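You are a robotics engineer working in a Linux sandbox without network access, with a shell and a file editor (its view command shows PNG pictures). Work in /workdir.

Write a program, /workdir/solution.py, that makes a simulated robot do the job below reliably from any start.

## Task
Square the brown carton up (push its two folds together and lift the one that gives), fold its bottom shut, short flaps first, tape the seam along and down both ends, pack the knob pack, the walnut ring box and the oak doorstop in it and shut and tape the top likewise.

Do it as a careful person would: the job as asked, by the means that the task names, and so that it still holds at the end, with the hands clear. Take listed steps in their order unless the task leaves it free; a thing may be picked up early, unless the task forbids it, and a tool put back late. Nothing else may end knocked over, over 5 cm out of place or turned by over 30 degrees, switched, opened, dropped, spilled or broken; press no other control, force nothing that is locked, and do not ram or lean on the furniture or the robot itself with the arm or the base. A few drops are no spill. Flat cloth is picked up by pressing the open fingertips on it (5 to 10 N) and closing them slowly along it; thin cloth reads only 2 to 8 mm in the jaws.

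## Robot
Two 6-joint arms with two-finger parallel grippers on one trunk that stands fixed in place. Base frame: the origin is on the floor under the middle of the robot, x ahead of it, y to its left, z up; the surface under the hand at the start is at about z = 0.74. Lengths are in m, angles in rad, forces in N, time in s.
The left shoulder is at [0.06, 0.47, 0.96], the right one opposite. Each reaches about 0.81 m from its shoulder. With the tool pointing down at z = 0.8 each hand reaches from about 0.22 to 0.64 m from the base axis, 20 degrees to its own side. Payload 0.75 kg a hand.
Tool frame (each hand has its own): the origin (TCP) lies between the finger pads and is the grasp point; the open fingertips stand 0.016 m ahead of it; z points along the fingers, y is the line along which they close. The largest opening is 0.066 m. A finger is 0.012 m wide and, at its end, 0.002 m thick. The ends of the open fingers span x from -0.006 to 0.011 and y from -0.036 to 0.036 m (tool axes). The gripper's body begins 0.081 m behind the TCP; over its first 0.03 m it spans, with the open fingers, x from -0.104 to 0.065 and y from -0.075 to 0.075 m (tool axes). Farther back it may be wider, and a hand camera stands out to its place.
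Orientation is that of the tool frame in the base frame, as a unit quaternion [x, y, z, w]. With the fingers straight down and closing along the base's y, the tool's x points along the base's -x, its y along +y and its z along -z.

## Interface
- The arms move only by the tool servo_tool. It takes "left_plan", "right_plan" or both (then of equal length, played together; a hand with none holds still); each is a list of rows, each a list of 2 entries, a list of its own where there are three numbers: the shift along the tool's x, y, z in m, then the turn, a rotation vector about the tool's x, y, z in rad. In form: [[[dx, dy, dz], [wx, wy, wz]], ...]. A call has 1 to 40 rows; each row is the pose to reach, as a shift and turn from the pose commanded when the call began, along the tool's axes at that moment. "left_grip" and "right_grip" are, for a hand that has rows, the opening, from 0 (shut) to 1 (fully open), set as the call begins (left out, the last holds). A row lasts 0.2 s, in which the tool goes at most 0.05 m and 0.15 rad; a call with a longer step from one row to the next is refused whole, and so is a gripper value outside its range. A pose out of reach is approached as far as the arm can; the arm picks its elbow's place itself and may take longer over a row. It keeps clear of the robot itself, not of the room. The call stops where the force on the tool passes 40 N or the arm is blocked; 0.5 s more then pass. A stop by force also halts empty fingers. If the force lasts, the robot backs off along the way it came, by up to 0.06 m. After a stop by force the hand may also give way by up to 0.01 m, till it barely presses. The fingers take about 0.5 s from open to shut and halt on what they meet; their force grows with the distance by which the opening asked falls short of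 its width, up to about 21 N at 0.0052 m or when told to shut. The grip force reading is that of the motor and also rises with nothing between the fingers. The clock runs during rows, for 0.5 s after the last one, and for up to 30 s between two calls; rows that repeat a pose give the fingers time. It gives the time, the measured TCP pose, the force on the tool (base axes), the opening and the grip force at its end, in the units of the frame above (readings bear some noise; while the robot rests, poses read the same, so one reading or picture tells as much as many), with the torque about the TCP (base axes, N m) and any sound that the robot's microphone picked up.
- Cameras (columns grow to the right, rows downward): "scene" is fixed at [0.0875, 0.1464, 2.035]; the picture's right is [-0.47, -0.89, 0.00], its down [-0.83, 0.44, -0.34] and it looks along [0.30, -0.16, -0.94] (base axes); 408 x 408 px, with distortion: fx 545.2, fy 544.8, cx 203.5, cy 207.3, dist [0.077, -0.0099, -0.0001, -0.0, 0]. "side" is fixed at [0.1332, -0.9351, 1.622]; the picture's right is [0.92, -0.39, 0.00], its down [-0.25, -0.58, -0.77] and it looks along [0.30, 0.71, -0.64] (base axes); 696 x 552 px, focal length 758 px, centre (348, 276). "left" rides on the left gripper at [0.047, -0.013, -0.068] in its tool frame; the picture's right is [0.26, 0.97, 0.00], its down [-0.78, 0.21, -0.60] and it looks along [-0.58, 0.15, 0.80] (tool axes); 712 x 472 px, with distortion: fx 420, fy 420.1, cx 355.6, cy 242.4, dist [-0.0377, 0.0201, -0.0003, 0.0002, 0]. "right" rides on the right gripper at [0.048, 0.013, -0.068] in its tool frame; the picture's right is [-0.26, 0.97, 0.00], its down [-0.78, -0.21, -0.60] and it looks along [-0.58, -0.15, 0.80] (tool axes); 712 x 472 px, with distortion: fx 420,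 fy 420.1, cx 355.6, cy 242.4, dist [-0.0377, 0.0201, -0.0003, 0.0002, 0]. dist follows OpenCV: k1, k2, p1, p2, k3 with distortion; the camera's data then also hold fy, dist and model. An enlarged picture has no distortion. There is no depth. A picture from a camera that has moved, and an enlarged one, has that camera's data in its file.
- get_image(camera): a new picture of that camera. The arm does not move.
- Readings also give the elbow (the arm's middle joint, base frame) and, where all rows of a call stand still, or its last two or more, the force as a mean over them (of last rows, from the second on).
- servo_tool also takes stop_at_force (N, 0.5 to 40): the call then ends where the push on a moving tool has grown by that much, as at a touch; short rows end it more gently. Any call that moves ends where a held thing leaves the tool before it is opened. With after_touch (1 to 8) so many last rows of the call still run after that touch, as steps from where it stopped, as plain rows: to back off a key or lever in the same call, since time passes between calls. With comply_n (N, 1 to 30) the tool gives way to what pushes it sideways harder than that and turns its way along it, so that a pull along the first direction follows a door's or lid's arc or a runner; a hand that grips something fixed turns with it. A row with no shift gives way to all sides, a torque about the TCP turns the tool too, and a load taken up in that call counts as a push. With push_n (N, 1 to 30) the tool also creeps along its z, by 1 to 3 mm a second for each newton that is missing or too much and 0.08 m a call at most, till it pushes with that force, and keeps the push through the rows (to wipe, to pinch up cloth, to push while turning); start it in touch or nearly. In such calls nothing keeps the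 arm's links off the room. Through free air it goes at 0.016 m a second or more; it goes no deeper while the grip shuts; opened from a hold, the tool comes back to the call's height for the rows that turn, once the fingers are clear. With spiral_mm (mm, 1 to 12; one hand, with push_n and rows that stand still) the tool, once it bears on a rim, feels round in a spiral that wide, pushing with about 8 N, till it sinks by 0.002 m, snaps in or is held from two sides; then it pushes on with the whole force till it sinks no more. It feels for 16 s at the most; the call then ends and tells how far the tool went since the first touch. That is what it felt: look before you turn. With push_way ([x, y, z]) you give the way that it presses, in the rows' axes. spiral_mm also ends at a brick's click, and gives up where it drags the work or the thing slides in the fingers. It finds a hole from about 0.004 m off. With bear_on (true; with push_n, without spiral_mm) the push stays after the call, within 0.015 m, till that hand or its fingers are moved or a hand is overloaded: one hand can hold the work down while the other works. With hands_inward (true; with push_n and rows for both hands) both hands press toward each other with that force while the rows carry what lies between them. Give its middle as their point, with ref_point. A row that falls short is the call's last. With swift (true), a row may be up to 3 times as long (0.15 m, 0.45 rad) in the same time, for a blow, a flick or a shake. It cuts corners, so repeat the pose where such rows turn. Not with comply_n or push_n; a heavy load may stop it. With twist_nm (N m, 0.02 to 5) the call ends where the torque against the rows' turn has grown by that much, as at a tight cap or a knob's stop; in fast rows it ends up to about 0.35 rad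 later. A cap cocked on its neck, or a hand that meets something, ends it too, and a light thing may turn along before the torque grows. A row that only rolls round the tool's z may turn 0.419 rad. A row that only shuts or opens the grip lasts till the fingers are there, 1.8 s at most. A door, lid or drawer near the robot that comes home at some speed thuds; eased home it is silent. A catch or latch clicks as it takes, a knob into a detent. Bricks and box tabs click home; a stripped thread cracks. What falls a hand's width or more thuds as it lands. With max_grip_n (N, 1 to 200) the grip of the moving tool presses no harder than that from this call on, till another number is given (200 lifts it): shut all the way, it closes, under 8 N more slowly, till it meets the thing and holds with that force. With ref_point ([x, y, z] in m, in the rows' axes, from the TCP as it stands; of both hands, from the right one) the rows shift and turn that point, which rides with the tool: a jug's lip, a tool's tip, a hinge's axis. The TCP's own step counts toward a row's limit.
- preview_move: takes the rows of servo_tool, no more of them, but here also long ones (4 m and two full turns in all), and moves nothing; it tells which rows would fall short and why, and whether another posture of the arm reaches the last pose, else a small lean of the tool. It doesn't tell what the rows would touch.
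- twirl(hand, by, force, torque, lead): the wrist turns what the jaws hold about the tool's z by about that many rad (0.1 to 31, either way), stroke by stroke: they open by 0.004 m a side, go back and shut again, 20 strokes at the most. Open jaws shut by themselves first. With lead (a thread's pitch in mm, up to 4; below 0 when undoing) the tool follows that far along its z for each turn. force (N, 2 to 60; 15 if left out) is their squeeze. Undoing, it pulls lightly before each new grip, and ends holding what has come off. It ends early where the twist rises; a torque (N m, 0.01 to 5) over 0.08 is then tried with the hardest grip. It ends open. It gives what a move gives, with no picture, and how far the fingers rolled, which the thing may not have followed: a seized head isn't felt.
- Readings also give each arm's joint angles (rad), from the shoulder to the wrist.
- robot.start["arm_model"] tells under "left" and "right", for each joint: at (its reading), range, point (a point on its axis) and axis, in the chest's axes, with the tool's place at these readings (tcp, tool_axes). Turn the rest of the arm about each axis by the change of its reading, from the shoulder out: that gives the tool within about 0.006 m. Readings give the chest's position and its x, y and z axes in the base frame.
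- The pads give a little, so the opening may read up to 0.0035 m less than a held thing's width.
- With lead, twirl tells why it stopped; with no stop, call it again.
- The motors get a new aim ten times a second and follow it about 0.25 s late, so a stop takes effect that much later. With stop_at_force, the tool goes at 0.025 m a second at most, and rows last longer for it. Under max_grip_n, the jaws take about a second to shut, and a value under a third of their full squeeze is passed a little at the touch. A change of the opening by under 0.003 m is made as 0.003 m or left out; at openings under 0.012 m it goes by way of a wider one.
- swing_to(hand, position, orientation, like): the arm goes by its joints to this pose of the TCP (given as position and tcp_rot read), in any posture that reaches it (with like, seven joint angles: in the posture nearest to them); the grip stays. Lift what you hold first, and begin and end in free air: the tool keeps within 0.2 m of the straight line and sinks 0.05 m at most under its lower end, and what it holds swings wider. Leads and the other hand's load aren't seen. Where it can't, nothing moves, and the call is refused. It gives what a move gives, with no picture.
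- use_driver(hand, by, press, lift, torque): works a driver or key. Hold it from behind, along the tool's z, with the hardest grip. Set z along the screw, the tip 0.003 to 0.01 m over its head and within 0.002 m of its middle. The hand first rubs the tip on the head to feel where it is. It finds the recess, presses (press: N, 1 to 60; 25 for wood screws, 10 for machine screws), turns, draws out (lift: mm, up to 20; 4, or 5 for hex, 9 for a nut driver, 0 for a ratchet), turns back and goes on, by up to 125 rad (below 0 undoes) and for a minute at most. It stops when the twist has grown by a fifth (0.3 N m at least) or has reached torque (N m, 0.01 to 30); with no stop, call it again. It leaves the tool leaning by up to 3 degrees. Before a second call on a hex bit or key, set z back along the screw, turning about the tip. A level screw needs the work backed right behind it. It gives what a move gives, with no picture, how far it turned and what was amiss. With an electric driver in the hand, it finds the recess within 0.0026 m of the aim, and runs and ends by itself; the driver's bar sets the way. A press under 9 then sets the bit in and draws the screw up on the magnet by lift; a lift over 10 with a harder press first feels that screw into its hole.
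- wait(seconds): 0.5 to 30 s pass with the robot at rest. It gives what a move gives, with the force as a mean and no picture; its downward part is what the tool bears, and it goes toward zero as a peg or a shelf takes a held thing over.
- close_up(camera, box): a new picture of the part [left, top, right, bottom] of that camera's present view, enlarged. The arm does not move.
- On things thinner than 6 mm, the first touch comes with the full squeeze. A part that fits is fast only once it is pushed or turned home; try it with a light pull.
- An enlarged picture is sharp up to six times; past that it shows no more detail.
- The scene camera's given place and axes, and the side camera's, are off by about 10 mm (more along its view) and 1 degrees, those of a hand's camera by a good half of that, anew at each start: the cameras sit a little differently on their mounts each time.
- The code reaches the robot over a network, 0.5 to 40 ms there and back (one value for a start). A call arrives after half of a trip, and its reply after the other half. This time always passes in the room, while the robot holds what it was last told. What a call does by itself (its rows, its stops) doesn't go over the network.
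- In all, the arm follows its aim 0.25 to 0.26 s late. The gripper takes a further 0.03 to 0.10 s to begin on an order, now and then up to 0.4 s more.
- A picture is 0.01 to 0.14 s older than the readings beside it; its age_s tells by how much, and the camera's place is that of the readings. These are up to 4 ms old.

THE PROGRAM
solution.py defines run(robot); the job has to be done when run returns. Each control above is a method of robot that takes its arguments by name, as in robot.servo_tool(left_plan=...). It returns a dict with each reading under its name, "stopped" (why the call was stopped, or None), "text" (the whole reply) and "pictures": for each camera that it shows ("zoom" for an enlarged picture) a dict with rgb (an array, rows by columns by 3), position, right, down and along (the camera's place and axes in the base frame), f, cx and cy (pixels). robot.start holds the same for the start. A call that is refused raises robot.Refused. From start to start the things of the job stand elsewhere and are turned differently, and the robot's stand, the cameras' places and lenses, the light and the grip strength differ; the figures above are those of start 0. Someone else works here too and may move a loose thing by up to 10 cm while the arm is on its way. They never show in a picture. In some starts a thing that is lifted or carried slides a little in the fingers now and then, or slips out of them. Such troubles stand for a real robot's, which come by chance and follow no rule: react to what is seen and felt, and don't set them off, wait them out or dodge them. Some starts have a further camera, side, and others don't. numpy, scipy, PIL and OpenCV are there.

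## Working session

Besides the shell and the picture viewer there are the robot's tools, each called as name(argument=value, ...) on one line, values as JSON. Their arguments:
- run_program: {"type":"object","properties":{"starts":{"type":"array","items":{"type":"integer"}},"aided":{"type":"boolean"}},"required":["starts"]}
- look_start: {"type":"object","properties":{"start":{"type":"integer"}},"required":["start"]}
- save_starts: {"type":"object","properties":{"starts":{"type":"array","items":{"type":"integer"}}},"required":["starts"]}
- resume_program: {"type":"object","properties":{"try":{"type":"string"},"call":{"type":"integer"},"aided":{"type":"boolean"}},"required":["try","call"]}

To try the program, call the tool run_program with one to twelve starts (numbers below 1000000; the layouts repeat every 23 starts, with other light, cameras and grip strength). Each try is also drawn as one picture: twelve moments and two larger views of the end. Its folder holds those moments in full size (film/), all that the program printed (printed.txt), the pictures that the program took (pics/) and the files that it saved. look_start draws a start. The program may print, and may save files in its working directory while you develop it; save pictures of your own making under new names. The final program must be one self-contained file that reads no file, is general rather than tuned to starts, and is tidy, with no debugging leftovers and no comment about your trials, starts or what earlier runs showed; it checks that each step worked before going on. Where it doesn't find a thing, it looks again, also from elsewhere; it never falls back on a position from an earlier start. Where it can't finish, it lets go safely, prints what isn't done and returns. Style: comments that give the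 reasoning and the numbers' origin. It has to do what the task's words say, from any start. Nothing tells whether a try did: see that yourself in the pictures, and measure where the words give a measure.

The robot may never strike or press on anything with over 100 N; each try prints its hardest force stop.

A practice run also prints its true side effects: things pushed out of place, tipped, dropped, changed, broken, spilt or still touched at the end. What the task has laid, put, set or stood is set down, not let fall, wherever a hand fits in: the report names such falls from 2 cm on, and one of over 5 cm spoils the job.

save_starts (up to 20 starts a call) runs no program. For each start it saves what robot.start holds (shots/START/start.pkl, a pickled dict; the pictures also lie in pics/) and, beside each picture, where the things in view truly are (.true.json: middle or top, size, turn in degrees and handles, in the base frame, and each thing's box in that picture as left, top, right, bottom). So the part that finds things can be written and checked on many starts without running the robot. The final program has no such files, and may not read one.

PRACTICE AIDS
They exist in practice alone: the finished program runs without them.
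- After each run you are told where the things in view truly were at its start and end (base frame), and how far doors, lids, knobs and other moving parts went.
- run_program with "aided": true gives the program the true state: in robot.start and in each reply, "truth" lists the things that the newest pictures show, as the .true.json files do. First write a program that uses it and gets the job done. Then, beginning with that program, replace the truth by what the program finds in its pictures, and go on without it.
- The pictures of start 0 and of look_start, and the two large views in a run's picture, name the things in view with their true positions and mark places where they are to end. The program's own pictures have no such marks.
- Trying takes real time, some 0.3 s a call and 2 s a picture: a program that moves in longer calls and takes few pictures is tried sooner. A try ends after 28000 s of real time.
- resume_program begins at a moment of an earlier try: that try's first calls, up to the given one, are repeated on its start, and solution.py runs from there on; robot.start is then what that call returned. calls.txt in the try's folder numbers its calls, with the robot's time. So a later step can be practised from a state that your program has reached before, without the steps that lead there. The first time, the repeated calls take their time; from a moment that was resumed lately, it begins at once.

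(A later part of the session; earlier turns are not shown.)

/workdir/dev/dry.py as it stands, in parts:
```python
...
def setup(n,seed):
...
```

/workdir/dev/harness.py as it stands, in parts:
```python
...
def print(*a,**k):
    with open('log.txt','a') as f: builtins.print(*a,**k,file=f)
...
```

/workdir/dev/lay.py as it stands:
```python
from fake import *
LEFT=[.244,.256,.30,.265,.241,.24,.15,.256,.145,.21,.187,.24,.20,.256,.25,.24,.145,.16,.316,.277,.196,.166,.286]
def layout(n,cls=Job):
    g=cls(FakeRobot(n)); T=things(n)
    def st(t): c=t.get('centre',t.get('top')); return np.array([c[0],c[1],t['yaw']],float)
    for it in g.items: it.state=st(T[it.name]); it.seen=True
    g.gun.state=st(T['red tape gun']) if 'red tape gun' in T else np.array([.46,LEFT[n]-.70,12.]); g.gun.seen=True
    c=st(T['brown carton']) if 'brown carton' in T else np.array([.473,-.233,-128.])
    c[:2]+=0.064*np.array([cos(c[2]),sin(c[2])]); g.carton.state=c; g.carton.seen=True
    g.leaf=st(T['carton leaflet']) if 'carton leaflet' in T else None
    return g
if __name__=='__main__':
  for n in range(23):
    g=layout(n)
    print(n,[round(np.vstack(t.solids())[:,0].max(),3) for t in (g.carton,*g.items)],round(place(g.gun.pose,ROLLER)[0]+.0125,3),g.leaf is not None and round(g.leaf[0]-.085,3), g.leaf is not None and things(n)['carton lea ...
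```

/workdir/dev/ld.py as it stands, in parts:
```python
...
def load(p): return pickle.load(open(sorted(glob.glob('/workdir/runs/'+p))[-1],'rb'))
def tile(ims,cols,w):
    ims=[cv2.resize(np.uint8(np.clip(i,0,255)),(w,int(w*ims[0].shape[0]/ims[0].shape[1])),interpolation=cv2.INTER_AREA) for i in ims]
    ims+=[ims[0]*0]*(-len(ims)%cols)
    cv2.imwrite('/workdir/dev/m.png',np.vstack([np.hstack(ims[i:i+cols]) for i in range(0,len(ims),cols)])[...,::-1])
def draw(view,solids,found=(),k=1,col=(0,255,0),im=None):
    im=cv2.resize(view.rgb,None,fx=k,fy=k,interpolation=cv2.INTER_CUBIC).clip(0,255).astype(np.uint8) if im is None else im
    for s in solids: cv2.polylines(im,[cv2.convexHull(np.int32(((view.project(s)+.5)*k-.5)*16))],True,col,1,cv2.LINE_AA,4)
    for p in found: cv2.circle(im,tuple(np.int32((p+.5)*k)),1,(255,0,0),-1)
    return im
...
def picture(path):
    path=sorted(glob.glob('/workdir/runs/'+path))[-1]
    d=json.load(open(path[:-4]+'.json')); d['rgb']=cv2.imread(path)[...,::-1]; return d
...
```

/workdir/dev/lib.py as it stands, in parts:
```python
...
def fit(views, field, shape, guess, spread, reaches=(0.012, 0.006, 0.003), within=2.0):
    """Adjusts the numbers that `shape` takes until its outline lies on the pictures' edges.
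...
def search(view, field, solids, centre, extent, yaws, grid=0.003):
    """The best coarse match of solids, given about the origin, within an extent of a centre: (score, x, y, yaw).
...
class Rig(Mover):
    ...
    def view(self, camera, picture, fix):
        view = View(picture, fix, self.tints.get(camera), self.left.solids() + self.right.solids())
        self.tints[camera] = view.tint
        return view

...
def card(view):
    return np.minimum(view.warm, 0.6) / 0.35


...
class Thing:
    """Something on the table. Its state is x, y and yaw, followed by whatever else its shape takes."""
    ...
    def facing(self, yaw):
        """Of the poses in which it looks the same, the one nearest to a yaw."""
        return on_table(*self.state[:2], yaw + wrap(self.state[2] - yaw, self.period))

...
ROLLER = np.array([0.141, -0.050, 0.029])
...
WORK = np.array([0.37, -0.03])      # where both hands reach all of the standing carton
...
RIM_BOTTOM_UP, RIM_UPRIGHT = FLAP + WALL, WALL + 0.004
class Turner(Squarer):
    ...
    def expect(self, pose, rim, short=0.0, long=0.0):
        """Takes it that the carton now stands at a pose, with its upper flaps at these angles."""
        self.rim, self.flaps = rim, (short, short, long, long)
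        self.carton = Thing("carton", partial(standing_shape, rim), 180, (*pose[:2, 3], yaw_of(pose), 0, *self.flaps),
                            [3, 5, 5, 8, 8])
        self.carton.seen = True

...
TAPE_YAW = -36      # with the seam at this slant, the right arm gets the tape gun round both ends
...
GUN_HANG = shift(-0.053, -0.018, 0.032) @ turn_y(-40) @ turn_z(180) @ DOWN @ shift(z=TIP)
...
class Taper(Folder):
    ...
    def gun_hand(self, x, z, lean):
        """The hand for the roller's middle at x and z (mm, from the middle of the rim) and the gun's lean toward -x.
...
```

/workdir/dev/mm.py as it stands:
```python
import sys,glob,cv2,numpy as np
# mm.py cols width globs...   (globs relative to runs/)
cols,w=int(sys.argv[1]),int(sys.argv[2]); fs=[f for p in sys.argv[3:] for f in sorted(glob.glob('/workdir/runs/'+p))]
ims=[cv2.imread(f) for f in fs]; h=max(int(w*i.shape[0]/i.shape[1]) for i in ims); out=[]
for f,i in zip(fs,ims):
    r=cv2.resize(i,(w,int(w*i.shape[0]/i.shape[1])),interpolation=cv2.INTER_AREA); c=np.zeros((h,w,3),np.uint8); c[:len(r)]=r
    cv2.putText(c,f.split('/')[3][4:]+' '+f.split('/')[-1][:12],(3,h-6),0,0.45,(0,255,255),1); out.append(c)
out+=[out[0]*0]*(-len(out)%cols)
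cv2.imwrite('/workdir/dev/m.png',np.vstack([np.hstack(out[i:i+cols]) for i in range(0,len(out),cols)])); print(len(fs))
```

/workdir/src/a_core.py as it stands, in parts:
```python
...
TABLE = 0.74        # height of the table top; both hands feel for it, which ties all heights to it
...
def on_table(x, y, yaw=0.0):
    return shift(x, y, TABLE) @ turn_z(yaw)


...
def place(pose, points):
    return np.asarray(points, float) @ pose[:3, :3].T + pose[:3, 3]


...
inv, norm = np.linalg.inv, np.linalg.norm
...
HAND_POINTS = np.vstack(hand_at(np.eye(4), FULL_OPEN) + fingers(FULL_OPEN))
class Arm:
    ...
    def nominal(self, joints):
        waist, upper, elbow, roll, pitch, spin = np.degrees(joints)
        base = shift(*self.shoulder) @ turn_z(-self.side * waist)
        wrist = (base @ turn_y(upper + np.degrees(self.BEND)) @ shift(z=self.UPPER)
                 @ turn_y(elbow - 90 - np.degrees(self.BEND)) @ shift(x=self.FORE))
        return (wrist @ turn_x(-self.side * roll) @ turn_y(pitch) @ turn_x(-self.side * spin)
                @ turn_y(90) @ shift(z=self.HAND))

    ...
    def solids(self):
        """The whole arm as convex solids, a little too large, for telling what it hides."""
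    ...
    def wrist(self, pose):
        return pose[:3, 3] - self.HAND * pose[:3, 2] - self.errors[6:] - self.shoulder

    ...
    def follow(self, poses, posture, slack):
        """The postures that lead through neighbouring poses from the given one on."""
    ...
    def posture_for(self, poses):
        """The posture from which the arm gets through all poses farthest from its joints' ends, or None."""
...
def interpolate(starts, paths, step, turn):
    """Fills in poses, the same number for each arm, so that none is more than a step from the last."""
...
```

```bash
cd /workdir/dev; cat > t6.py <<'EOF'
from dry import *
g=setup(14,0); g.held=GUN_HANG; a=g.right; a.errors*=0
for rim in (RIM_BOTTOM_UP,RIM_UPRIGHT):
    g.expect(on_table(*WORK-.008,TAPE_YAW),rim,85,65); u=g.carton.facing(TAPE_YAW)[:3,0]
    for stop in [(-111,-18,64),(-111,-45,64),(-111,-30,70),(-111,-30,76),(-111,-30,82),(111,-30,-62),(111,-12,-62),(111,-30,-70),(111,-30,-76)]:
        H=g.gun_hand(*stop); q=a.posture_for([g.gun_hand(150,70,0)]); q=a.follow(interpolate({0:g.gun_hand(150,70,0)},{0:[g.gun_hand(0,30,0),H]},.02,.1)[0],q,.05)[-1]
        r=place(inv(g.held),ROLLER)
        J=np.array([place(a.nominal(q+s),r)-place(a.nominal(q),r) for s in 1e-5*np.eye(6)])/1e-5
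        C=J.T/a.STIFFNESS@J
        gun=H@inv(g.held); pts=place(H,HAND_POINTS); low=pts[pts[:,0]<.21][:,2].min() if (pts[:,0]<.21).any() else 9
        print(rim,stop,'lean %.0f'%np.degrees(np.arccos(-gun[2,0])),'mm/N',(C@u*1e3).round(1),'%.1f'%(u@C@u*1e3),'fric N %.1f'%(0.007*np.abs(J@u).sum()/(u@C@u)),'wrist %.3f'%norm(a.wrist(H)),q.round(2),'low %.3f'%low)
EOF
python3 t6.py
```

```text
0.162 (-111, -18, 64) lean 64 mm/N [ 4.  -2.4  0.4] 4.6 fric N 1.7 wrist 0.551 [ 1.76  0.78  1.06 -1.32  1.4   0.58] low 0.939
0.162 (-111, -45, 64) lean 64 mm/N [ 4.  -2.4  0.4] 4.7 fric N 1.7 wrist 0.547 [ 1.76  0.81  1.09 -1.33  1.38  0.65] low 0.912
0.162 (-111, -30, 70) lean 70 mm/N [ 3.9 -2.3  0.3] 4.5 fric N 1.7 wrist 0.557 [ 1.78  0.88  1.   -1.38  1.44  0.57] low 0.905
0.162 (-111, -30, 76) lean 76 mm/N [ 3.8 -2.2  0.2] 4.3 fric N 1.6 wrist 0.565 [ 1.8   0.97  0.94 -1.43  1.49  0.52] low 0.881
0.162 (-111, -30, 82) lean 82 mm/N [ 3.7 -2.2  0.1] 4.2 fric N 1.6 wrist 0.572 [ 1.81  1.06  0.87 -1.49  1.53  0.46] low 0.856
0.162 (111, -30, -62) lean 62 mm/N [ 3.3 -2.8 -0.2] 4.4 fric N 1.6 wrist 0.547 [ 0.12  0.87  1.08  1.32  1.36 -0.73] low 9.000
0.162 (111, -12, -62) lean 62 mm/N [ 3.3 -2.8 -0.3] 4.3 fric N 1.6 wrist 0.549 [ 0.12  0.84  1.07  1.31  1.37 -0.69] low 9.000
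0.162 (111, -30, -70) lean 70 mm/N [ 3.2 -2.7 -0.1] 4.2 fric N 1.6 wrist 0.557 [ 0.1   0.99  1.01  1.39  1.43 -0.68] low 9.000
0.162 (111, -30, -76) lean 76 mm/N [ 3.2 -2.7  0.1] 4.2 fric N 1.6 wrist 0.563 [ 0.09  1.07  0.95  1.45  1.47 -0.63] low 9.000
0.1 (-111, -18, 64) lean 64 mm/N [ 4.  -2.5  0.3] 4.7 fric N 1.8 wrist 0.544 [ 1.76  0.86  1.11 -1.34  1.37  0.72] low 0.877
0.1 (-111, -45, 64) lean 64 mm/N [ 4.  -2.5  0.3] 4.7 fric N 1.8 wrist 0.543 [ 1.76  0.91  1.12 -1.36  1.35  0.77] low 0.850
0.1 (-111, -30, 70) lean 70 mm/N [ 3.9 -2.4  0.2] 4.5 fric N 1.7 wrist 0.555 [ 1.78  0.98  1.02 -1.39  1.42  0.69] low 0.843
0.1 (-111, -30, 76) lean 76 mm/N [ 3.8 -2.3  0.1] 4.4 fric N 1.7 wrist 0.566 [ 1.8   1.09  0.93 -1.44  1.47  0.62] low 0.819
0.1 (-111, -30, 82) lean 82 mm/N [ 3.7 -2.2  0. ] 4.3 fric N 1.7 wrist 0.577 [ 1.81  1.19  0.82 -1.5   1.52  0.55] low 0.794
0.1 (111, -30, -62) lean 62 mm/N [ 3.4 -2.8 -0.1] 4.4 fric N 1.7 wrist 0.547 [ 0.12  0.98  1.09  1.35  1.33 -0.84] low 9.000
0.1 (111, -12, -62) lean 62 mm/N [ 3.4 -2.8 -0.1] 4.4 fric N 1.7 wrist 0.546 [ 0.12  0.95  1.09  1.34  1.34 -0.81] low 9.000
0.1 (111, -30, -70) lean 70 mm/N [ 3.3 -2.7  0.1] 4.3 fric N 1.7 wrist 0.561 [ 0.1   1.12  0.97  1.41  1.41 -0.77] low 9.000
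0.1 (111, -30, -76) lean 76 mm/N [ 3.3 -2.7  0.2] 4.2 fric N 1.7 wrist 0.571 [ 0.09  1.2   0.88  1.45  1.46 -0.7 ] low 9.000
```

```bash
cd /workdir; awk '$1>=429 && $1<=444' runs/094_start14/trace.txt | cut -c1-170; echo; awk '$1>=503 && $1<=530' runs/094_start24/trace.txt | cut -c1-170; echo;  awk '$1>=603 && $1<=618' runs/094_start28/trace.txt | cut -c1-170; tail -5 runs/094_start28/log.txt | cut -c1-200
```

```text
429 servo roll<lay_tape r [330 19 1186] c[-2 -8 28] F[4 7 0] w22 [gun [338 -1 1135] 36 t92]
430 servo roll<lay_tape r [354 4 1188] c[-2 -8 32] F[0 1 -6] w22 [gun [358 -16 1137] 110 t92]
431 servo rise<shut l [383 3 985] c[-1 1 27] F[0 0 -3] w66
432 servo swing<park l [299 460 1099] c[-1 0 3] F[2 1 1] w66
433 servo swing<approach r [514 -371 1016] c[1 0 9] F[1 0 -2] w22 [gun [520 -333 981] 50 t51]
434 servo swing<approach r [494 -455 986] c[1 0 8] F[0 0 -2] w22 [gun [519 -432 948] 17 t58]
435 servo settle<put_gun_back r [489 -456 916] c[5 0 -2] F[-3 0 -2] w22 [gun [515 -433 878] 15 t57]
436 close zoom<shot
437 servo swing<park r [240 -623 1031] c[2 -1 6] F[2 -1 -1] w22 [gun [283 -634 1006] -31 t39]
438 servo swing<approach r [492 -456 991] c[3 0 2] F[-7 -2 -6] w22 [gun [518 -434 954] 16 t57]
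439 servo settle<put_gun_back r [496 -457 916] c[-2 1 -3] F[1 0 -2] w22 [gun [522 -434 879] 15 t57]
440 servo settle<put_gun_back r [462 -465 767] c[-8 -2 -7] F[0 0 1] w22 [gun [505 -436 774] 15 t2]
441 servo settle<put_gun_back r [456 -466 760] c[-9 -3 -6] F[3 1 3] w22
442 servo grip<put_gun_back r [453 -466 758] c[-6 -3 -4] F[2 0 0] w50
443 servo rise<put_gun_back r [447 -468 909] c[0 -1 5] F[0 1 -3] w50
444 servo swing<park r [259 -636 1044] c[-2 0 0] F[2 -2 2] w50

503 servo roll<lay_tape r [320 13 1189] c[-2 -9 28] F[4 7 1] w22 [gun [330 7 1140] -27 t90]
504 servo roll<lay_tape r [343 -3 1189] c[-2 -9 33] F[0 1 -6] w22 [gun [351 -7 1140] 164 t89]
505 servo rise<shut l [373 0 980] c[2 -2 24] F[-1 1 -4] w66
506 servo swing<park l [327 478 1107] c[-1 0 2] F[2 2 3] w66
507 servo swing<approach r [451 -359 1016] c[0 -2 16] F[6 1 -2] w22 [gun [462 -312 982] 54 t51]
508 servo swing<approach r [412 -446 980] c[0 -2 13] F[5 1 -4] w22 [gun [446 -415 944] 13 t57]
509 servo settle<put_gun_back r [412 -446 912] c[0 -2 2] F[2 0 2] w0 [gun [372 -479 771] 22 t5]
510 close zoom<shot
511 servo let_go<_dlg r [410 -447 1015] c[1 1 6] F[-1 -1 -3] w0
512 servo swing<park r [190 -584 1022] c[-1 -1 -1] F[2 -1 3] w0
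513 close zoom<find
514 close zoom<close_view
515 close zoom<find
516 close zoom<close_view
517 close zoom<find
518 close zoom<close_view
519 close zoom<find
520 close zoom<close_view
521 servo swing<approach r [258 -487 1005] c[3 0 2] F[-2 0 -2] w66
522 servo swing<approach r [268 -452 999] c[2 2 1] F[-3 0 -2] w66
523 get_i hand_view<find
524 servo swing<park r [180 -572 1022] c[-2 0 -1] F[3 -1 2] w66
525 servo swing<approach r [514 -466 920] c[2 1 0] F[-6 0 -1] w50
526 get_i hand_view<close_in
527 servo swing<park r [219 -609 1028] c[-1 0 -1] F[3 -1 2] w50
528 close zoom<close_view
529 close zoom<find
530 close zoom<close_view

603 close zoom<close_view
604 servo swing<approach r [408 -439 913] c[6 2 7] F[-6 0 -1] w50
605 get_i hand_view<close_in
606 servo swing<approach r [384 -439 860] c[0 2 0] F[1 -1 2] w50
607 servo settle<take_gun r [383 -438 809] c[0 1 1] F[1 0 1] w50
608 servo settle<take_gun r [383 -437 759] c[0 0 1] F[0 0 2] w50
609 servo take_gun<shut r [382 -437 758] c[1 0 2] F[2 1 4] w23
610 servo settle<take_gun r [416 -431 869] c[9 4 14] F[-1 -1 -6] w22 [gun [451 -401 850] 17 t36]
611 servo settle<take_gun r [426 -427 883] c[8 3 13] F[-3 0 -4] w22 [gun [457 -399 861] 17 t43]
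612 servo take_gun<shut r [426 -427 884] c[8 3 12] F[-2 -1 -5] w22
613 servo take_gun<shut r [430 -414 1011] c[-3 2 15] F[7 1 -3] w22 [gun [448 -388 975] 19 t67]
614 servo swing<swing_gun r [442 -459 1045] c[-1 1 12] F[-2 -1 -1] w0
615 close zoom<shot
616 servo let_go<_dlg l [357 -43 1040] c[1 2 12] F[1 -1 -3] w66
617 servo swing<park l [322 448 1132] c[2 -2 0] F[2 2 1] w66 r [81 -588 1050] c[-2 0 2] F[3 -1 2] w0
614 PLAY stopped in row 10 (right hand): the held thing left the tool; the commanded pose is now the measured one
    right 8 10 plan [ 0.2297  0.2842  1.2332 -0.3668  1.9366  2.1568] read [ 0.225  0.309  1.244 -0.361  1.934  2.162]
614 FAIL shut>bring_gun>swing_gun>swing : stopped in row 10 (right hand): the held thing left the tool; the commanded pose is now the measured
Trouble: stopped in row 10 (right hand): the held thing left the tool; the commanded pose is now the measured one
NOT DONE bottom
```

```bash
cd /workdir; grep -nE "see carton" runs/094_start7/log.txt | tail -22 | head -12 | cut -c1-130; ls runs/094_start7/see_2[23]*; python3 dev/mm.py 4 400 '094_start7/see_22[3-9]_0.jpg' '094_start7/see_23[0-9]_0.jpg'; awk '$1>=212 && $1<=226' runs/094_start22/trace.txt | cut -c1-190
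```

```text
31:139 see carton [ 385 -152] [-90] 0.92 1.00 | ([0.383, -0.087], -90.0)
49:201 see carton [ 384 -152] [-90] 0.92 0.93 | ([0.383, -0.087], -90.0)
50:204 see carton [ 384 -153] [-90] 0.89 0.90 | ([0.383, -0.087], -90.0)
59:221 see carton [388 -95] [-89  90] 0.42 1.00 | ([0.386, -0.068], -89.0)
60:223 see carton [372 -84] [-179   88] 0.39 1.00 | ([0.386, -0.068], -89.0)
61:225 see carton [372 -84] [-179   88] 0.40 1.00 | ([0.386, -0.068], -89.0)
62:227 see carton [ 624 -364] [-167   86] 0.09 0.97 | ([0.386, -0.068], -89.0)
63:232 see carton [386 -72] [-89  89] 0.66 0.77 | ([0.386, -0.068], -89.0)
64:235 see carton [371 -40] [ 1 86] 0.24 0.42 | ([0.386, -0.068], -89.0)
65:238 see carton [ 365 -149] [-75  88] 0.00 0.30 | ([0.386, -0.068], -89.0)
68:241 see carton [372 -84] [-179   88] 0.40 1.00 | ([0.386, -0.068], -89.0)
69:243 see carton [372 -84] [-179   88] 0.41 1.00 | ([0.386, -0.068], -89.0)
runs/094_start7/see_221_0.jpg
runs/094_start7/see_223_0.jpg
runs/094_start7/see_225_0.jpg
runs/094_start7/see_227_0.jpg
runs/094_start7/see_232_0.jpg
runs/094_start7/see_235_0.jpg
runs/094_start7/see_238_0.jpg
6
212 close zoom<close_view
213 servo settle<square l [387 58 757] c[-3 -11 7] F[-3 4 2] w0 r [376 -313 759] c[2 2 2] F[-1 0 3] w0
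214 servo settle<square l [385 53 757] c[-3 -10 8] F[-3 3 2] w0 r [375 -311 758] c[4 2 4] F[-3 0 2] w0
215 servo settle<square r [377 -311 759] c[5 2 5] F[-3 0 2] w0
216 close zoom<close_view
217 servo settle<square l [386 42 753] c[-5 -12 8] F[-4 5 2] w0 r [378 -300 757] c[4 3 4] F[-4 -1 2] w0
218 servo settle<square l [386 42 745] c[-5 -12 8] F[-4 4 2] w0 r [377 -299 749] c[5 2 4] F[-3 0 2] w0
219 servo press<square l [386 43 742] c[-7 -9 1] F[-4 5 9] w0 r [377 -299 746] c[2 1 0] F[-4 -5 11] w0
220 servo press<square l [386 43 742] c[-7 -9 3] F[-4 5 10] w0 r [377 -299 746] c[2 1 1] F[-3 -4 10] w0
221 servo press<square l [386 43 742] c[-7 -9 5] F[-2 3 7] w0 r [377 -299 746] c[2 1 3] F[-1 -1 6] w0
222 servo fold<square l [376 23 750] c[-12 -20 9] F[2 -2 3] w0 r [376 -289 747] c[-1 15 6] F[2 0 -1] w0
223 close zoom<shot
224 servo let_go<_dlg l [373 38 834] c[3 -8 13] F[0 0 -2] w0
225 servo let_go<_dlg r [371 -304 839] c[5 0 7] F[-1 0 -3] w0
226 servo swing<park l [311 628 1065] c[1 -4 7] F[1 0 1] w0 r [379 -568 1130] c[1 2 8] F[0 0 -1] w0
```

View /workdir/dev/m.png

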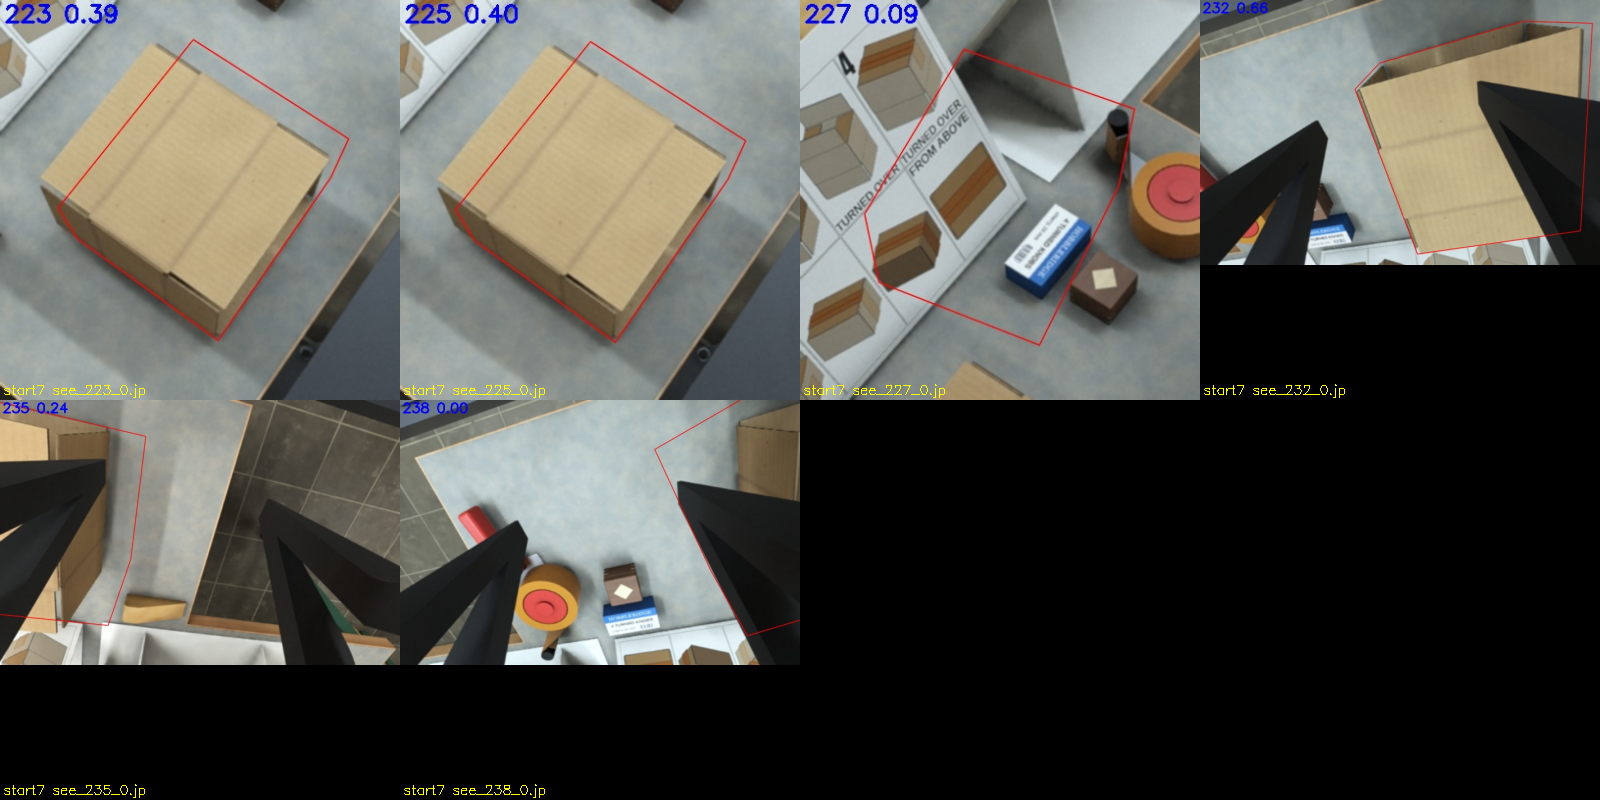

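```bash
cd /workdir; cat src/b_view.py; cat dev/ld.py
```

```text
# ---------------------------------------------------------------------------------------- pictures

# The part of the table that the job's things stand on; much of it is bare at any time.
TABLE_PATCH = np.dstack([*np.meshgrid(np.linspace(0.3, 0.6, 60), np.linspace(-0.55, 0.25, 160)),
                         np.full((160, 60), TABLE)])


class View:
    """A picture with its camera; `fix` takes the camera from its reported pose to its true one."""

    def __init__(self, picture, fix, tint=None, hidden=()):
        self.rgb = cv2.GaussianBlur(picture["rgb"].astype(np.float32), (0, 0), 0.8)
        axes = np.column_stack([picture["right"], picture["down"], picture["along"]])
        self.reported = motion(picture["position"], Rotation.from_matrix(axes).as_rotvec())
        self.pose = fix @ self.reported
        self.focal = np.array([picture["f"], picture.get("fy", picture["f"])])
        self.centre = np.array([picture["cx"], picture["cy"]])
        self.radial = picture.get("dist", (0, 0))[:2]
        self.size = np.array(self.rgb.shape[1::-1])
        self.hidden = [solid for solid in hidden if place(inv(self.pose), solid)[:, 2].min() > 0.02]

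        # Log ratios of the channels, taken from those of the grey table, cancel colour cast and shadows.
        red, green, blue = np.log(self.rgb + 8).transpose(2, 0, 1)
        tones = np.dstack([green, red - blue, red - green])
        pixels = self.project(TABLE_PATCH)
        ground = sample(tones, pixels)[self.shows(pixels)]
        ground = ground if len(ground) > 50 else tones[::8, ::8].reshape(-1, 3)
        ground = ground[ground[:, 0] > np.percentile(ground[:, 0], 85) - 0.5]
        apart = np.abs(ground[:, 1] - (np.percentile(ground[:, 1], 25) if tint is None else tint[0]))
        ground = np.median(ground[apart <= apart.min() + 0.06], axis=0)
        self.tint = ground[1:] if tint is None else tint
        self.light, self.warm, self.red = (tones - np.float32([ground[0], *self.tint])).transpose(2, 0, 1)

    def project(self, points, pose=None):
        local = place(inv(self.pose if pose is None else pose), points)
        flat = local[..., :2] / np.maximum(local[..., 2:], 0.01)
        r2 = np.minimum((flat ** 2).sum(-1, keepdims=True), 2.0)
        return self.centre + self.focal * flat * (1 + self.radial[0] * r2 + self.radial[1] * r2 ** 2)

    def shows(self, pixels, margin=3):
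        return np.all((pixels >= margin) & (pixels < self.size - margin), axis=-1)

    def pixel_size(self, point):
        return place(inv(self.pose), point)[..., 2] / self.focal[0]

    def onto(self, points, height):
        """Where the lines of sight through points meet a level plane."""
        rays = points - self.pose[:3, 3]
        return self.pose[:3, 3] + rays * ((height - self.pose[2, 3]) / rays[..., 2:])

    def mask(self, solids):
        """Which pixels lie within the outline of any of the convex solids."""
        mask = np.zeros(self.rgb.shape[:2], np.uint8)
        for solid in solids:
            cv2.fillConvexPoly(mask, cv2.convexHull(np.int32(self.project(solid) * 16)), 1, shift=4)
        return mask

    def covers(self, solids, pixels):
        return sample(self.mask(solids), pixels[None])[0] > 0


def sample(image, pixels, outside=0.0):
    return cv2.remap(image, pixels.astype(np.float32), None, cv2.INTER_LINEAR, borderValue=outside)


class Edges:
    """Points on the outline of convex solids, each matched to the place nearby where a field drops.

    A field is a picture that is about 1 on the thing looked for and about 0 on the table.
    """

    def __init__(self, view, field, solids, reach, hidden=()):
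        corners = np.vstack(solids)
        pixels = view.project(corners)
        scale = view.pixel_size(corners.mean(0))
        shares, normals, start = [], [], 0
        for solid in solids:
            hull = start + cv2.convexHull(pixels[start:start + len(solid)].astype(np.float32),
                                          returnPoints=False).ravel()
            for a, b in zip(hull, np.roll(hull, -1)):
                along = pixels[b] - pixels[a]
                count = min(int(norm(along) * scale / 0.003 + 0.7), 200)
                for t in (np.arange(count) + 0.5) / max(count, 1):
                    shares.append(np.bincount([a, b], [1 - t, t], len(corners)))
                    normals.append(np.array([along[1], -along[0]]) / norm(along))
            start += len(solid)
        shares, normals = np.array(shares), np.array(normals)
        points = view.project(shares @ corners)
        beside = points + normals * max(0.002 / scale, 3)
        outline = ~view.covers(solids, beside)
        free = outline & view.shows(points, 6) & ~view.covers([*view.hidden, *hidden], beside)
        self.expected, self.in_sight = int(free.sum()), free.sum() / max(outline.sum(), 1)

        # The drop across 3 pixels to either side, at each offset along the outward normal.
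        offsets = np.arange(-int(reach / scale) - 5, int(reach / scale) + 6)
        lines = points[:, None] + offsets[:, None] * normals[:, None]
        aside = normals[:, None, ::-1] * (1.5, -1.5)
        profile = sum(sample(field, lines + k * aside, np.nan) for k in (-1, 0, 1)) / 3
        drop = np.nan_to_num(cv2.filter2D(profile, -1, np.array([[1, 2, 2, 0, -2, -2, -1]]) / 5))
        weight = 1 - 0.5 * (offsets / offsets[-1]) ** 2
        best = 4 + np.argmax((drop * weight)[:, 4:-4], axis=1)
        before, peak, after = (drop[np.arange(len(best)), best + k] for k in (-1, 0, 1))
        keep = free & (peak > 0.2) & (peak >= np.maximum(before, after))
        offset = offsets[best] + 0.5 * (after - before) / np.maximum(2 * peak - before - after, 1e-6)
        self.view, self.scale = view, scale
        self.shares, self.normals = shares[keep], normals[keep]
        self.found = (points + offset[:, None] * normals)[keep]

    def gaps(self, solids, camera=None):
        """How far the solids' outline lies from the edges found, in millimetres."""
        pixels = self.view.project(self.shares @ np.vstack(solids), camera)
        return ((pixels - self.found) * self.normals).sum(1) * self.scale * 1000

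    def support(self, solids, within):
        """The share of the outline that lies within so many millimetres of an edge."""
        return (np.abs(self.gaps(solids)) < within).sum() / max(self.expected, 1)


def robust(gaps, scale=1.0):
    """Residuals whose squares level off, so that stray edges have little say."""
    return np.sign(gaps) * scale * np.sqrt(np.log1p((gaps / scale) ** 2))


def fit(views, field, shape, guess, spread, reaches=(0.012, 0.006, 0.003), within=2.0):
    """Adjusts the numbers that `shape` takes until its outline lies on the pictures' edges.

    Returns them with the share of the visible outline that agrees and the share that is visible.
    """
    def residuals(steps, scale):
        solids = shape(guess + steps * spread)
        return np.concatenate([steps] + [robust(e.gaps(solids), scale) / scale for e in edges])

    steps = np.zeros(len(guess))
    for reach in reaches:
        edges = [Edges(view, field(view), shape(guess + steps * spread), reach) for view in views]
        steps = least_squares(residuals, steps, args=(300 * reach,), max_nfev=15).x
    found = guess + steps * spread
    support = np.average([e.support(shape(found), within) for e in edges], weights=[e.expected + 1 for e in edges])
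    return found, support, max(e.in_sight for e in edges)


def search(view, field, solids, centre, extent, yaws, grid=0.003):
    """The best coarse match of solids, given about the origin, within an extent of a centre: (score, x, y, yaw).

    The field should be high within the solids and low in a band around them. The picture is laid out
    on a level plane for this, so that the shape looks much the same everywhere.
    """
    corners = np.vstack(solids)
    height = centre[2] + corners[:, 2].mean()
    half = int((1.15 * norm(view.onto(corners + centre, height)[:, :2] - centre[:2], axis=1).max() + 0.015) / grid)
    play = np.int32(np.divide(extent, grid))
    xs, ys = np.meshgrid(*(centre[i] + np.arange(-half - play[i], half + play[i] + 1) * grid for i in (0, 1)))
    field = np.where(view.mask(view.hidden), 0.3, np.clip(field, 0, 1)).astype(np.float32)
    flat = sample(field, view.project(np.dstack([xs, ys, np.full_like(xs, height)])), 0.3)
    band = cv2.getStructuringElement(cv2.MORPH_ELLIPSE, (2 * int(0.008 / grid) + 1,) * 2)
    best = (-np.inf,)
    for yaw in yaws:
        mask = np.zeros((2 * half + 1,) * 2, np.float32)
        for solid in solids:
            shadow = view.onto(place(shift(*centre) @ turn_z(yaw), solid), height)[:, :2] - centre[:2]
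            cv2.fillConvexPoly(mask, cv2.convexHull(np.int32((shadow / grid + half) * 16)), 1, shift=4)
        around = cv2.dilate(mask, band) - mask
        scores = cv2.matchTemplate(flat, mask / mask.sum() - around / around.sum(), cv2.TM_CCORR)
        _, top, _, spot = cv2.minMaxLoc(scores)
        best = max(best, (top, *(centre[:2] + (spot - play) * grid), yaw))
    return best
import sys,pickle,glob,time; sys.path.insert(0,'/workdir/dev')
import lib; from lib import *
sys.modules['<run_path>']=lib
np.set_printoptions(precision=3, suppress=True, linewidth=200)
def load(p): return pickle.load(open(sorted(glob.glob('/workdir/runs/'+p))[-1],'rb'))
def tile(ims,cols,w):
    ims=[cv2.resize(np.uint8(np.clip(i,0,255)),(w,int(w*ims[0].shape[0]/ims[0].shape[1])),interpolation=cv2.INTER_AREA) for i in ims]
    ims+=[ims[0]*0]*(-len(ims)%cols)
    cv2.imwrite('/workdir/dev/m.png',np.vstack([np.hstack(ims[i:i+cols]) for i in range(0,len(ims),cols)])[...,::-1])
def draw(view,solids,found=(),k=1,col=(0,255,0),im=None):
    im=cv2.resize(view.rgb,None,fx=k,fy=k,interpolation=cv2.INTER_CUBIC).clip(0,255).astype(np.uint8) if im is None else im
    for s in solids: cv2.polylines(im,[cv2.convexHull(np.int32(((view.project(s)+.5)*k-.5)*16))],True,col,1,cv2.LINE_AA,4)
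    for p in found: cv2.circle(im,tuple(np.int32((p+.5)*k)),1,(255,0,0),-1)
    return im
import json
def picture(path):
    path=sorted(glob.glob('/workdir/runs/'+path))[-1]
    d=json.load(open(path[:-4]+'.json')); d['rgb']=cv2.imread(path)[...,::-1]; return d
def campose(p):
    P=shift(*p['position']); P[:3,:3]=Rotation.from_matrix(np.column_stack([p['right'],p['down'],p['along']])).as_matrix(); return P
def recon(g,arm,run,pic,start):
    """sets the arm to where it was when its hand picture was taken; returns the view"""
    S=pickle.load(open(f'/workdir/shots/{start}/start.pkl','rb')); a0=Arm(arm.name,S)
    mount=inv(a0.reading)@campose(S['pictures'][arm.name]); p=picture(f'{run}/pics/{pic}_{arm.name}.png')
    arm.reading=campose(p)@inv(mount); sol=a0.solutions(arm.reading)
    arm.joints=min(sol,key=lambda q:np.abs(q[3])+10*np.any((q<a0.limits[:,0]-.03)|(q>a0.limits[:,1]+.03)))
    class R: get_image=staticmethod(lambda camera:{'pictures':{camera:p}})
    g.robot=R; return g.hand_view(arm)
```

```bash
cd /workdir; cat src/c_cal.py | sed -n 1,75p; ls runs/094_start7/pics | sed -n '/22[0-9]/p'; ls runs/094_start7/*.pkl
```

```text
# ------------------------------------------------------------------------------------- calibration

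def darkness(view):
    """The field of the black fingers: the brightest colour channel, on a log scale, from the picture's median."""
    bright = np.log(view.rgb.max(2) + 15)
    return 1.4 * (np.median(bright) - bright)


class Rig(Mover):
    """The arms and the cameras, measured against each other and against the table."""

    # The errors to be expected, after the robot's description: joint offsets and shift; a camera's pose.
    ARM_SPREAD = np.r_[np.radians([0.5, 0.5, 0.5, 2.5, 2.5, 2.5]), [0.006] * 3]
    CAMERA_SPREAD = np.r_[[0.010] * 3, [np.radians(1.0)] * 3]

    def __init__(self, robot):
        super().__init__(robot)
        self.scene_fix, self.tints = np.eye(4), {}
        self.scene = View(robot.start["pictures"]["scene"], self.scene_fix)
        self.mounts = {arm: np.eye(4) for arm in self.arms}
        self.sightings, self.touches, self.unknowns = [], [], np.zeros(24)

    def view(self, camera, picture, fix):
        view = View(picture, fix, self.tints.get(camera), self.left.solids() + self.right.solids())
        self.tints[camera] = view.tint
        return view

    def overview(self):
        return self.view("scene", self.robot.get_image(camera="scene")["pictures"]["scene"], self.scene_fix)

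    def zoom(self, point, size):
        """An enlarged scene picture of a square of the given size about a point."""
        half = min(size / 2 / self.scene.pixel_size(point), self.scene.size.min() / 2)
        u, v = np.clip(self.scene.project(point), half, self.scene.size - half)
        box = [int(round(edge)) for edge in (u - half, v - half, u + half, v + half)]
        return self.view("scene", self.robot.close_up(camera="scene", box=box)["pictures"]["zoom"], self.scene_fix)

    def hand_view(self, arm):
        picture = self.robot.get_image(camera=arm.name)["pictures"][arm.name]
        view = self.view(arm.name, picture, arm.pose @ self.mounts[arm] @ inv(arm.reading))
        view.hidden += [place(arm.pose, np.vstack([tip, tip[:4] + 1.3 * (tip[4:] - tip[:4])]))
                        for tip in fingers(arm.width)]
        return view

    def calibrate(self):
        """Shows each hand to the scene camera in ten postures and to its own camera, and solves for all errors."""
        self.swing({arm: arm.parked(arm.posture[3:]) for arm in self.arms}, grip=1.0)
        backdrop = self.overview()
        for arm in self.arms:
            self.approach({arm: [shift(0.31, arm.side * 0.1 - 0.1, 0.86) @ DOWN]}, hold=2)
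            self.measure_mount(arm)
            for posture in self.showing_postures(arm, backdrop):
                self.swing({arm: posture}, hold=2)
                view = self.zoom(place(arm.pose, (0, 0, -0.02)), 0.2)
                self.sightings.append((arm, arm.joints, inv(arm.nominal(arm.joints)) @ arm.reading, view))
            self.park(arm)
        if self.solve(coarse=True) < 0.5:
            raise Failed("the fingertips are not seen where the arms put them")

    def measure_mount(self, arm):
        """The fingers seem displaced in the hand's own picture by just what its camera is off."""
        def displaced(x):
            return shift(*eye) @ motion(x[:3], x[3:]) @ shift(*-eye)

        view = self.hand_view(arm)
        eye = place(inv(arm.pose), view.pose[:3, 3])
        view.hidden = [place(arm.pose, root) for root in whole_fingers(FULL_OPEN, 30)]
        tips = [np.vstack([tip[:4], tip[:4] + 0.9 * (tip[4:] - tip[:4])]) for tip in fingers(FULL_OPEN)]
        found, support, _ = fit([view], darkness, lambda x: [place(arm.pose @ displaced(x), tip) for tip in tips],
                                np.zeros(6), 0.6 * self.CAMERA_SPREAD, (0.015, 0.008, 0.004, 0.002))
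        if support > 0.6:
            self.mounts[arm] = inv(displaced(found))

227_zoom.json
227_zoom.png
228_zoom.json
228_zoom.png
229_zoom.json
229_zoom.png
runs/094_start7/at_48.pkl
runs/094_start7/at_91.pkl
```

```bash
cd /workdir; ls runs/094_start7/pics | tr '\n' ' ' | tail -c 900; echo; sed -n 218,240p runs/094_start7/calls.txt | cut -c1-140; ls runs/094_start7/pics | wc -l
```

```text
_zoom.json 238_zoom.png 256_zoom.json 256_zoom.png 257_zoom.json 257_zoom.png 258_zoom.json 258_zoom.png 259_zoom.json 259_zoom.png 260_zoom.json 260_zoom.png 261_zoom.json 261_zoom.png 262_zoom.json 262_zoom.png 267_right.json 267_right.png 270_left.json 270_left.png 274_right.json 274_right.png 276_zoom.json 276_zoom.png 277_zoom.json 277_zoom.png 278_zoom.json 278_zoom.png 279_zoom.json 279_zoom.png 280_zoom.json 280_zoom.png 281_zoom.json 281_zoom.png 282_zoom.json 282_zoom.png 284_right.json 284_right.png 288_left.json 288_left.png 291_right.json 291_right.png 293_zoom.json 293_zoom.png 294_zoom.json 294_zoom.png 295_zoom.json 295_zoom.png 296_zoom.json 296_zoom.png 297_zoom.json 297_zoom.png 298_zoom.json 298_zoom.png 299_zoom.json 299_zoom.png 301_right.json 301_right.png 305_left.json 305_left.png 308_right.json 308_right.png 310_zoom.json 310_zoom.png 311_zoom.json 311_zoom.png 
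218 416.6 s servo_tool
219 418.0 s servo_tool
220 422.9 s servo_tool
221 422.9 s close_up
222 422.9 s close_up
223 423.1 s close_up
224 423.2 s close_up
225 423.3 s close_up
226 423.3 s close_up
227 423.4 s close_up
228 428.8 s servo_tool
229 430.6 s swing_to
230 437.9 s servo_tool
231 437.9 s get_image
232 442.8 s servo_tool
233 449.3 s servo_tool
234 449.3 s get_image
235 453.9 s servo_tool
236 459.7 s servo_tool
237 459.7 s get_image
238 463.5 s servo_tool
239 463.5 s close_up
240 463.5 s close_up
222
```

```bash
cd /workdir/dev; cat > t7.py <<'EOF'
from ld import *
g=load('094_start7/at_91.pkl')
g.carton=Thing("carton", lying_shape, 180, (.385,-.089,-90,88),[1])
for it in g.items: it.seen=False
p=picture('094_start7/pics/257_zoom.png'); v=g.view('scene',p,g.scene_fix)
f=card(v)
for yaw in (-95,-90,-85,-180,-175,-185):
    print(yaw,np.round(search(v,f,g.carton.shape(88),np.r_[.385,-.089,TABLE],np.array([.11,.11]),[yaw]),3))
v2=g.view('scene',picture('094_start7/pics/256_zoom.png'),g.scene_fix)
s=np.array([.386,-.068,-89,85.8])
print(fit([v2],card,g.carton.solids,s,g.carton.spread,within=3))
tile([draw(v,g.carton.solids(s)),np.dstack([np.clip(f,0,1)*255]*3),draw(v2,g.carton.solids(s))],3,500)
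EOF
python3 t7.py
```

```text
-95 [  0.672   0.388  -0.065 -95.   ]
-90 [  0.873   0.388  -0.068 -90.   ]
-85 [  0.793   0.388  -0.068 -85.   ]
-180 [   0.628    0.37    -0.059 -180.   ]
-175 [   0.611    0.37    -0.068 -175.   ]
-185 [   0.605    0.367   -0.065 -185.   ]
(array([  0.387,  -0.068, -88.666,  87.865]), np.float64(0.8553054662379421), np.float64(1.0))
```

View /workdir/dev/m.png

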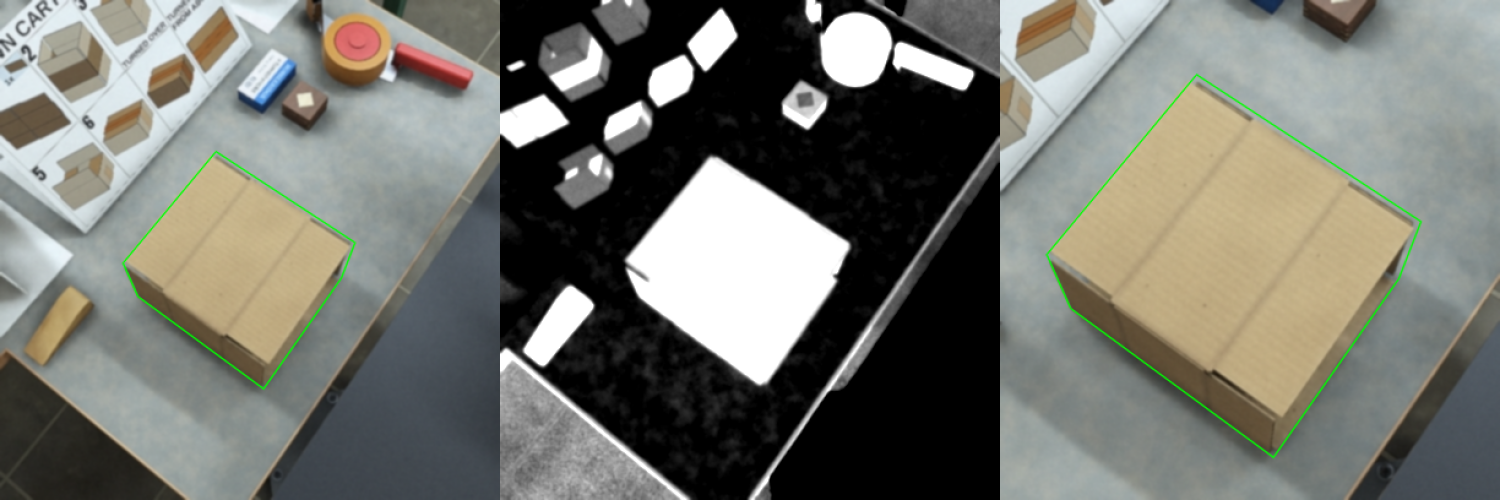

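```bash
cd /workdir; python3 dev/mm.py 3 520 '094_start23/tape_0689_*.jpg' '094_start25/tape_0697_*.jpg'; grep -E "^6[0-9][0-9] (roll|hold)" runs/094_start23/log.txt | tail -16 | cut -c1-140
```

```text
6
626 hold seat [ 7 -1  1  6 -1  6] 0.76 ['0.065', '0.022']
628 roll [135   5 -62] : 319 -96 790 142 90 W 87.5 bb90 fb90 rb90 bt88 ft90 lt90 rt90 | l 1 -1 1 w65 | r -3 -3 4 w22
632 roll [125 -30 -62] : 319 -96 790 142 90 W 87.5 bb90 fb90 rb90 bt88 ft90 lt90 rt90 | l 1 -1 1 w65 | r -4 -2 3 w22
633 roll [ 88 -12 -62] : 319 -96 790 142 90 W 87.5 bb90 fb90 rb90 bt88 ft90 lt90 rt90 | l 1 -1 1 w65 | r -18 16 4 w22
635 roll [112  24 -50] : 319 -96 790 142 90 W 87.5 bb90 fb90 rb90 bt88 ft90 lt90 rt90 | l 1 -1 1 w65 | r -6 -1 7 w22
638 roll [ 85  26 -35] : 319 -96 790 142 90 W 87.5 bb90 fb90 rb90 bt88 ft90 lt90 rt90 | l 1 -1 1 w65 | r -8 -2 5 w22
639 roll [ 50  -5 -15] : 319 -96 790 142 90 W 87.5 bb90 fb90 rb90 bt89 ft90 lt91 rt91 | l -4 -3 1 w66 | r -10 -3 -17 w22
647 roll [-20  -5   0] : 319 -95 790 142 90 W 87.5 bb90 lb90 rb90 bt90 ft90 lt90 rt90 | l -4 -6 1 w66 | r -6 -1 -19 w22
648 roll [-88  -5  25] : 319 -95 790 142 90 W 87.5 bb90 lb90 rb90 bt90 ft90 lt90 rt90 | l -4 -6 1 w66 | r -2 3 -18 w22
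653 roll [-100   24   45] : 319 -95 790 142 90 W 87.5 bb90 lb90 rb90 bt90 ft90 lt90 rt90 | l -5 -6 1 w66 | r -5 -6 4 w22
655 roll [-122   10   58] : 319 -95 790 142 90 W 87.5 bb90 lb90 rb90 bt90 ft90 lt90 rt90 | l -5 -6 1 w66 | r -6 -5 0 w22
656 roll [-122  -18   64] : 319 -95 790 142 90 W 87.5 bb90 lb90 rb90 bt90 ft90 lt90 rt90 | l -5 -6 1 w66 | r -6 -4 1 w22
657 roll [-75 -45  64] : 320 -97 790 143 90 W 87.4 bb90 lb90 rb90 bt90 ft90 lt90 rt90 | l -5 -6 1 w66 | r 23 -12 -6 w22
658 roll [-160  -20   45] : 320 -97 790 143 90 W 87.4 bb90 lb90 rb90 bt90 ft90 lt90 rt90 | l -5 -6 1 w66 | r -1 -9 16 w22
660 roll [-60 110   0] : 320 -97 790 143 90 W 87.4 bb90 lb90 rb90 bt90 ft90 lt90 rt90 | l -6 -6 1 w66 | r -6 -15 6 w22
```

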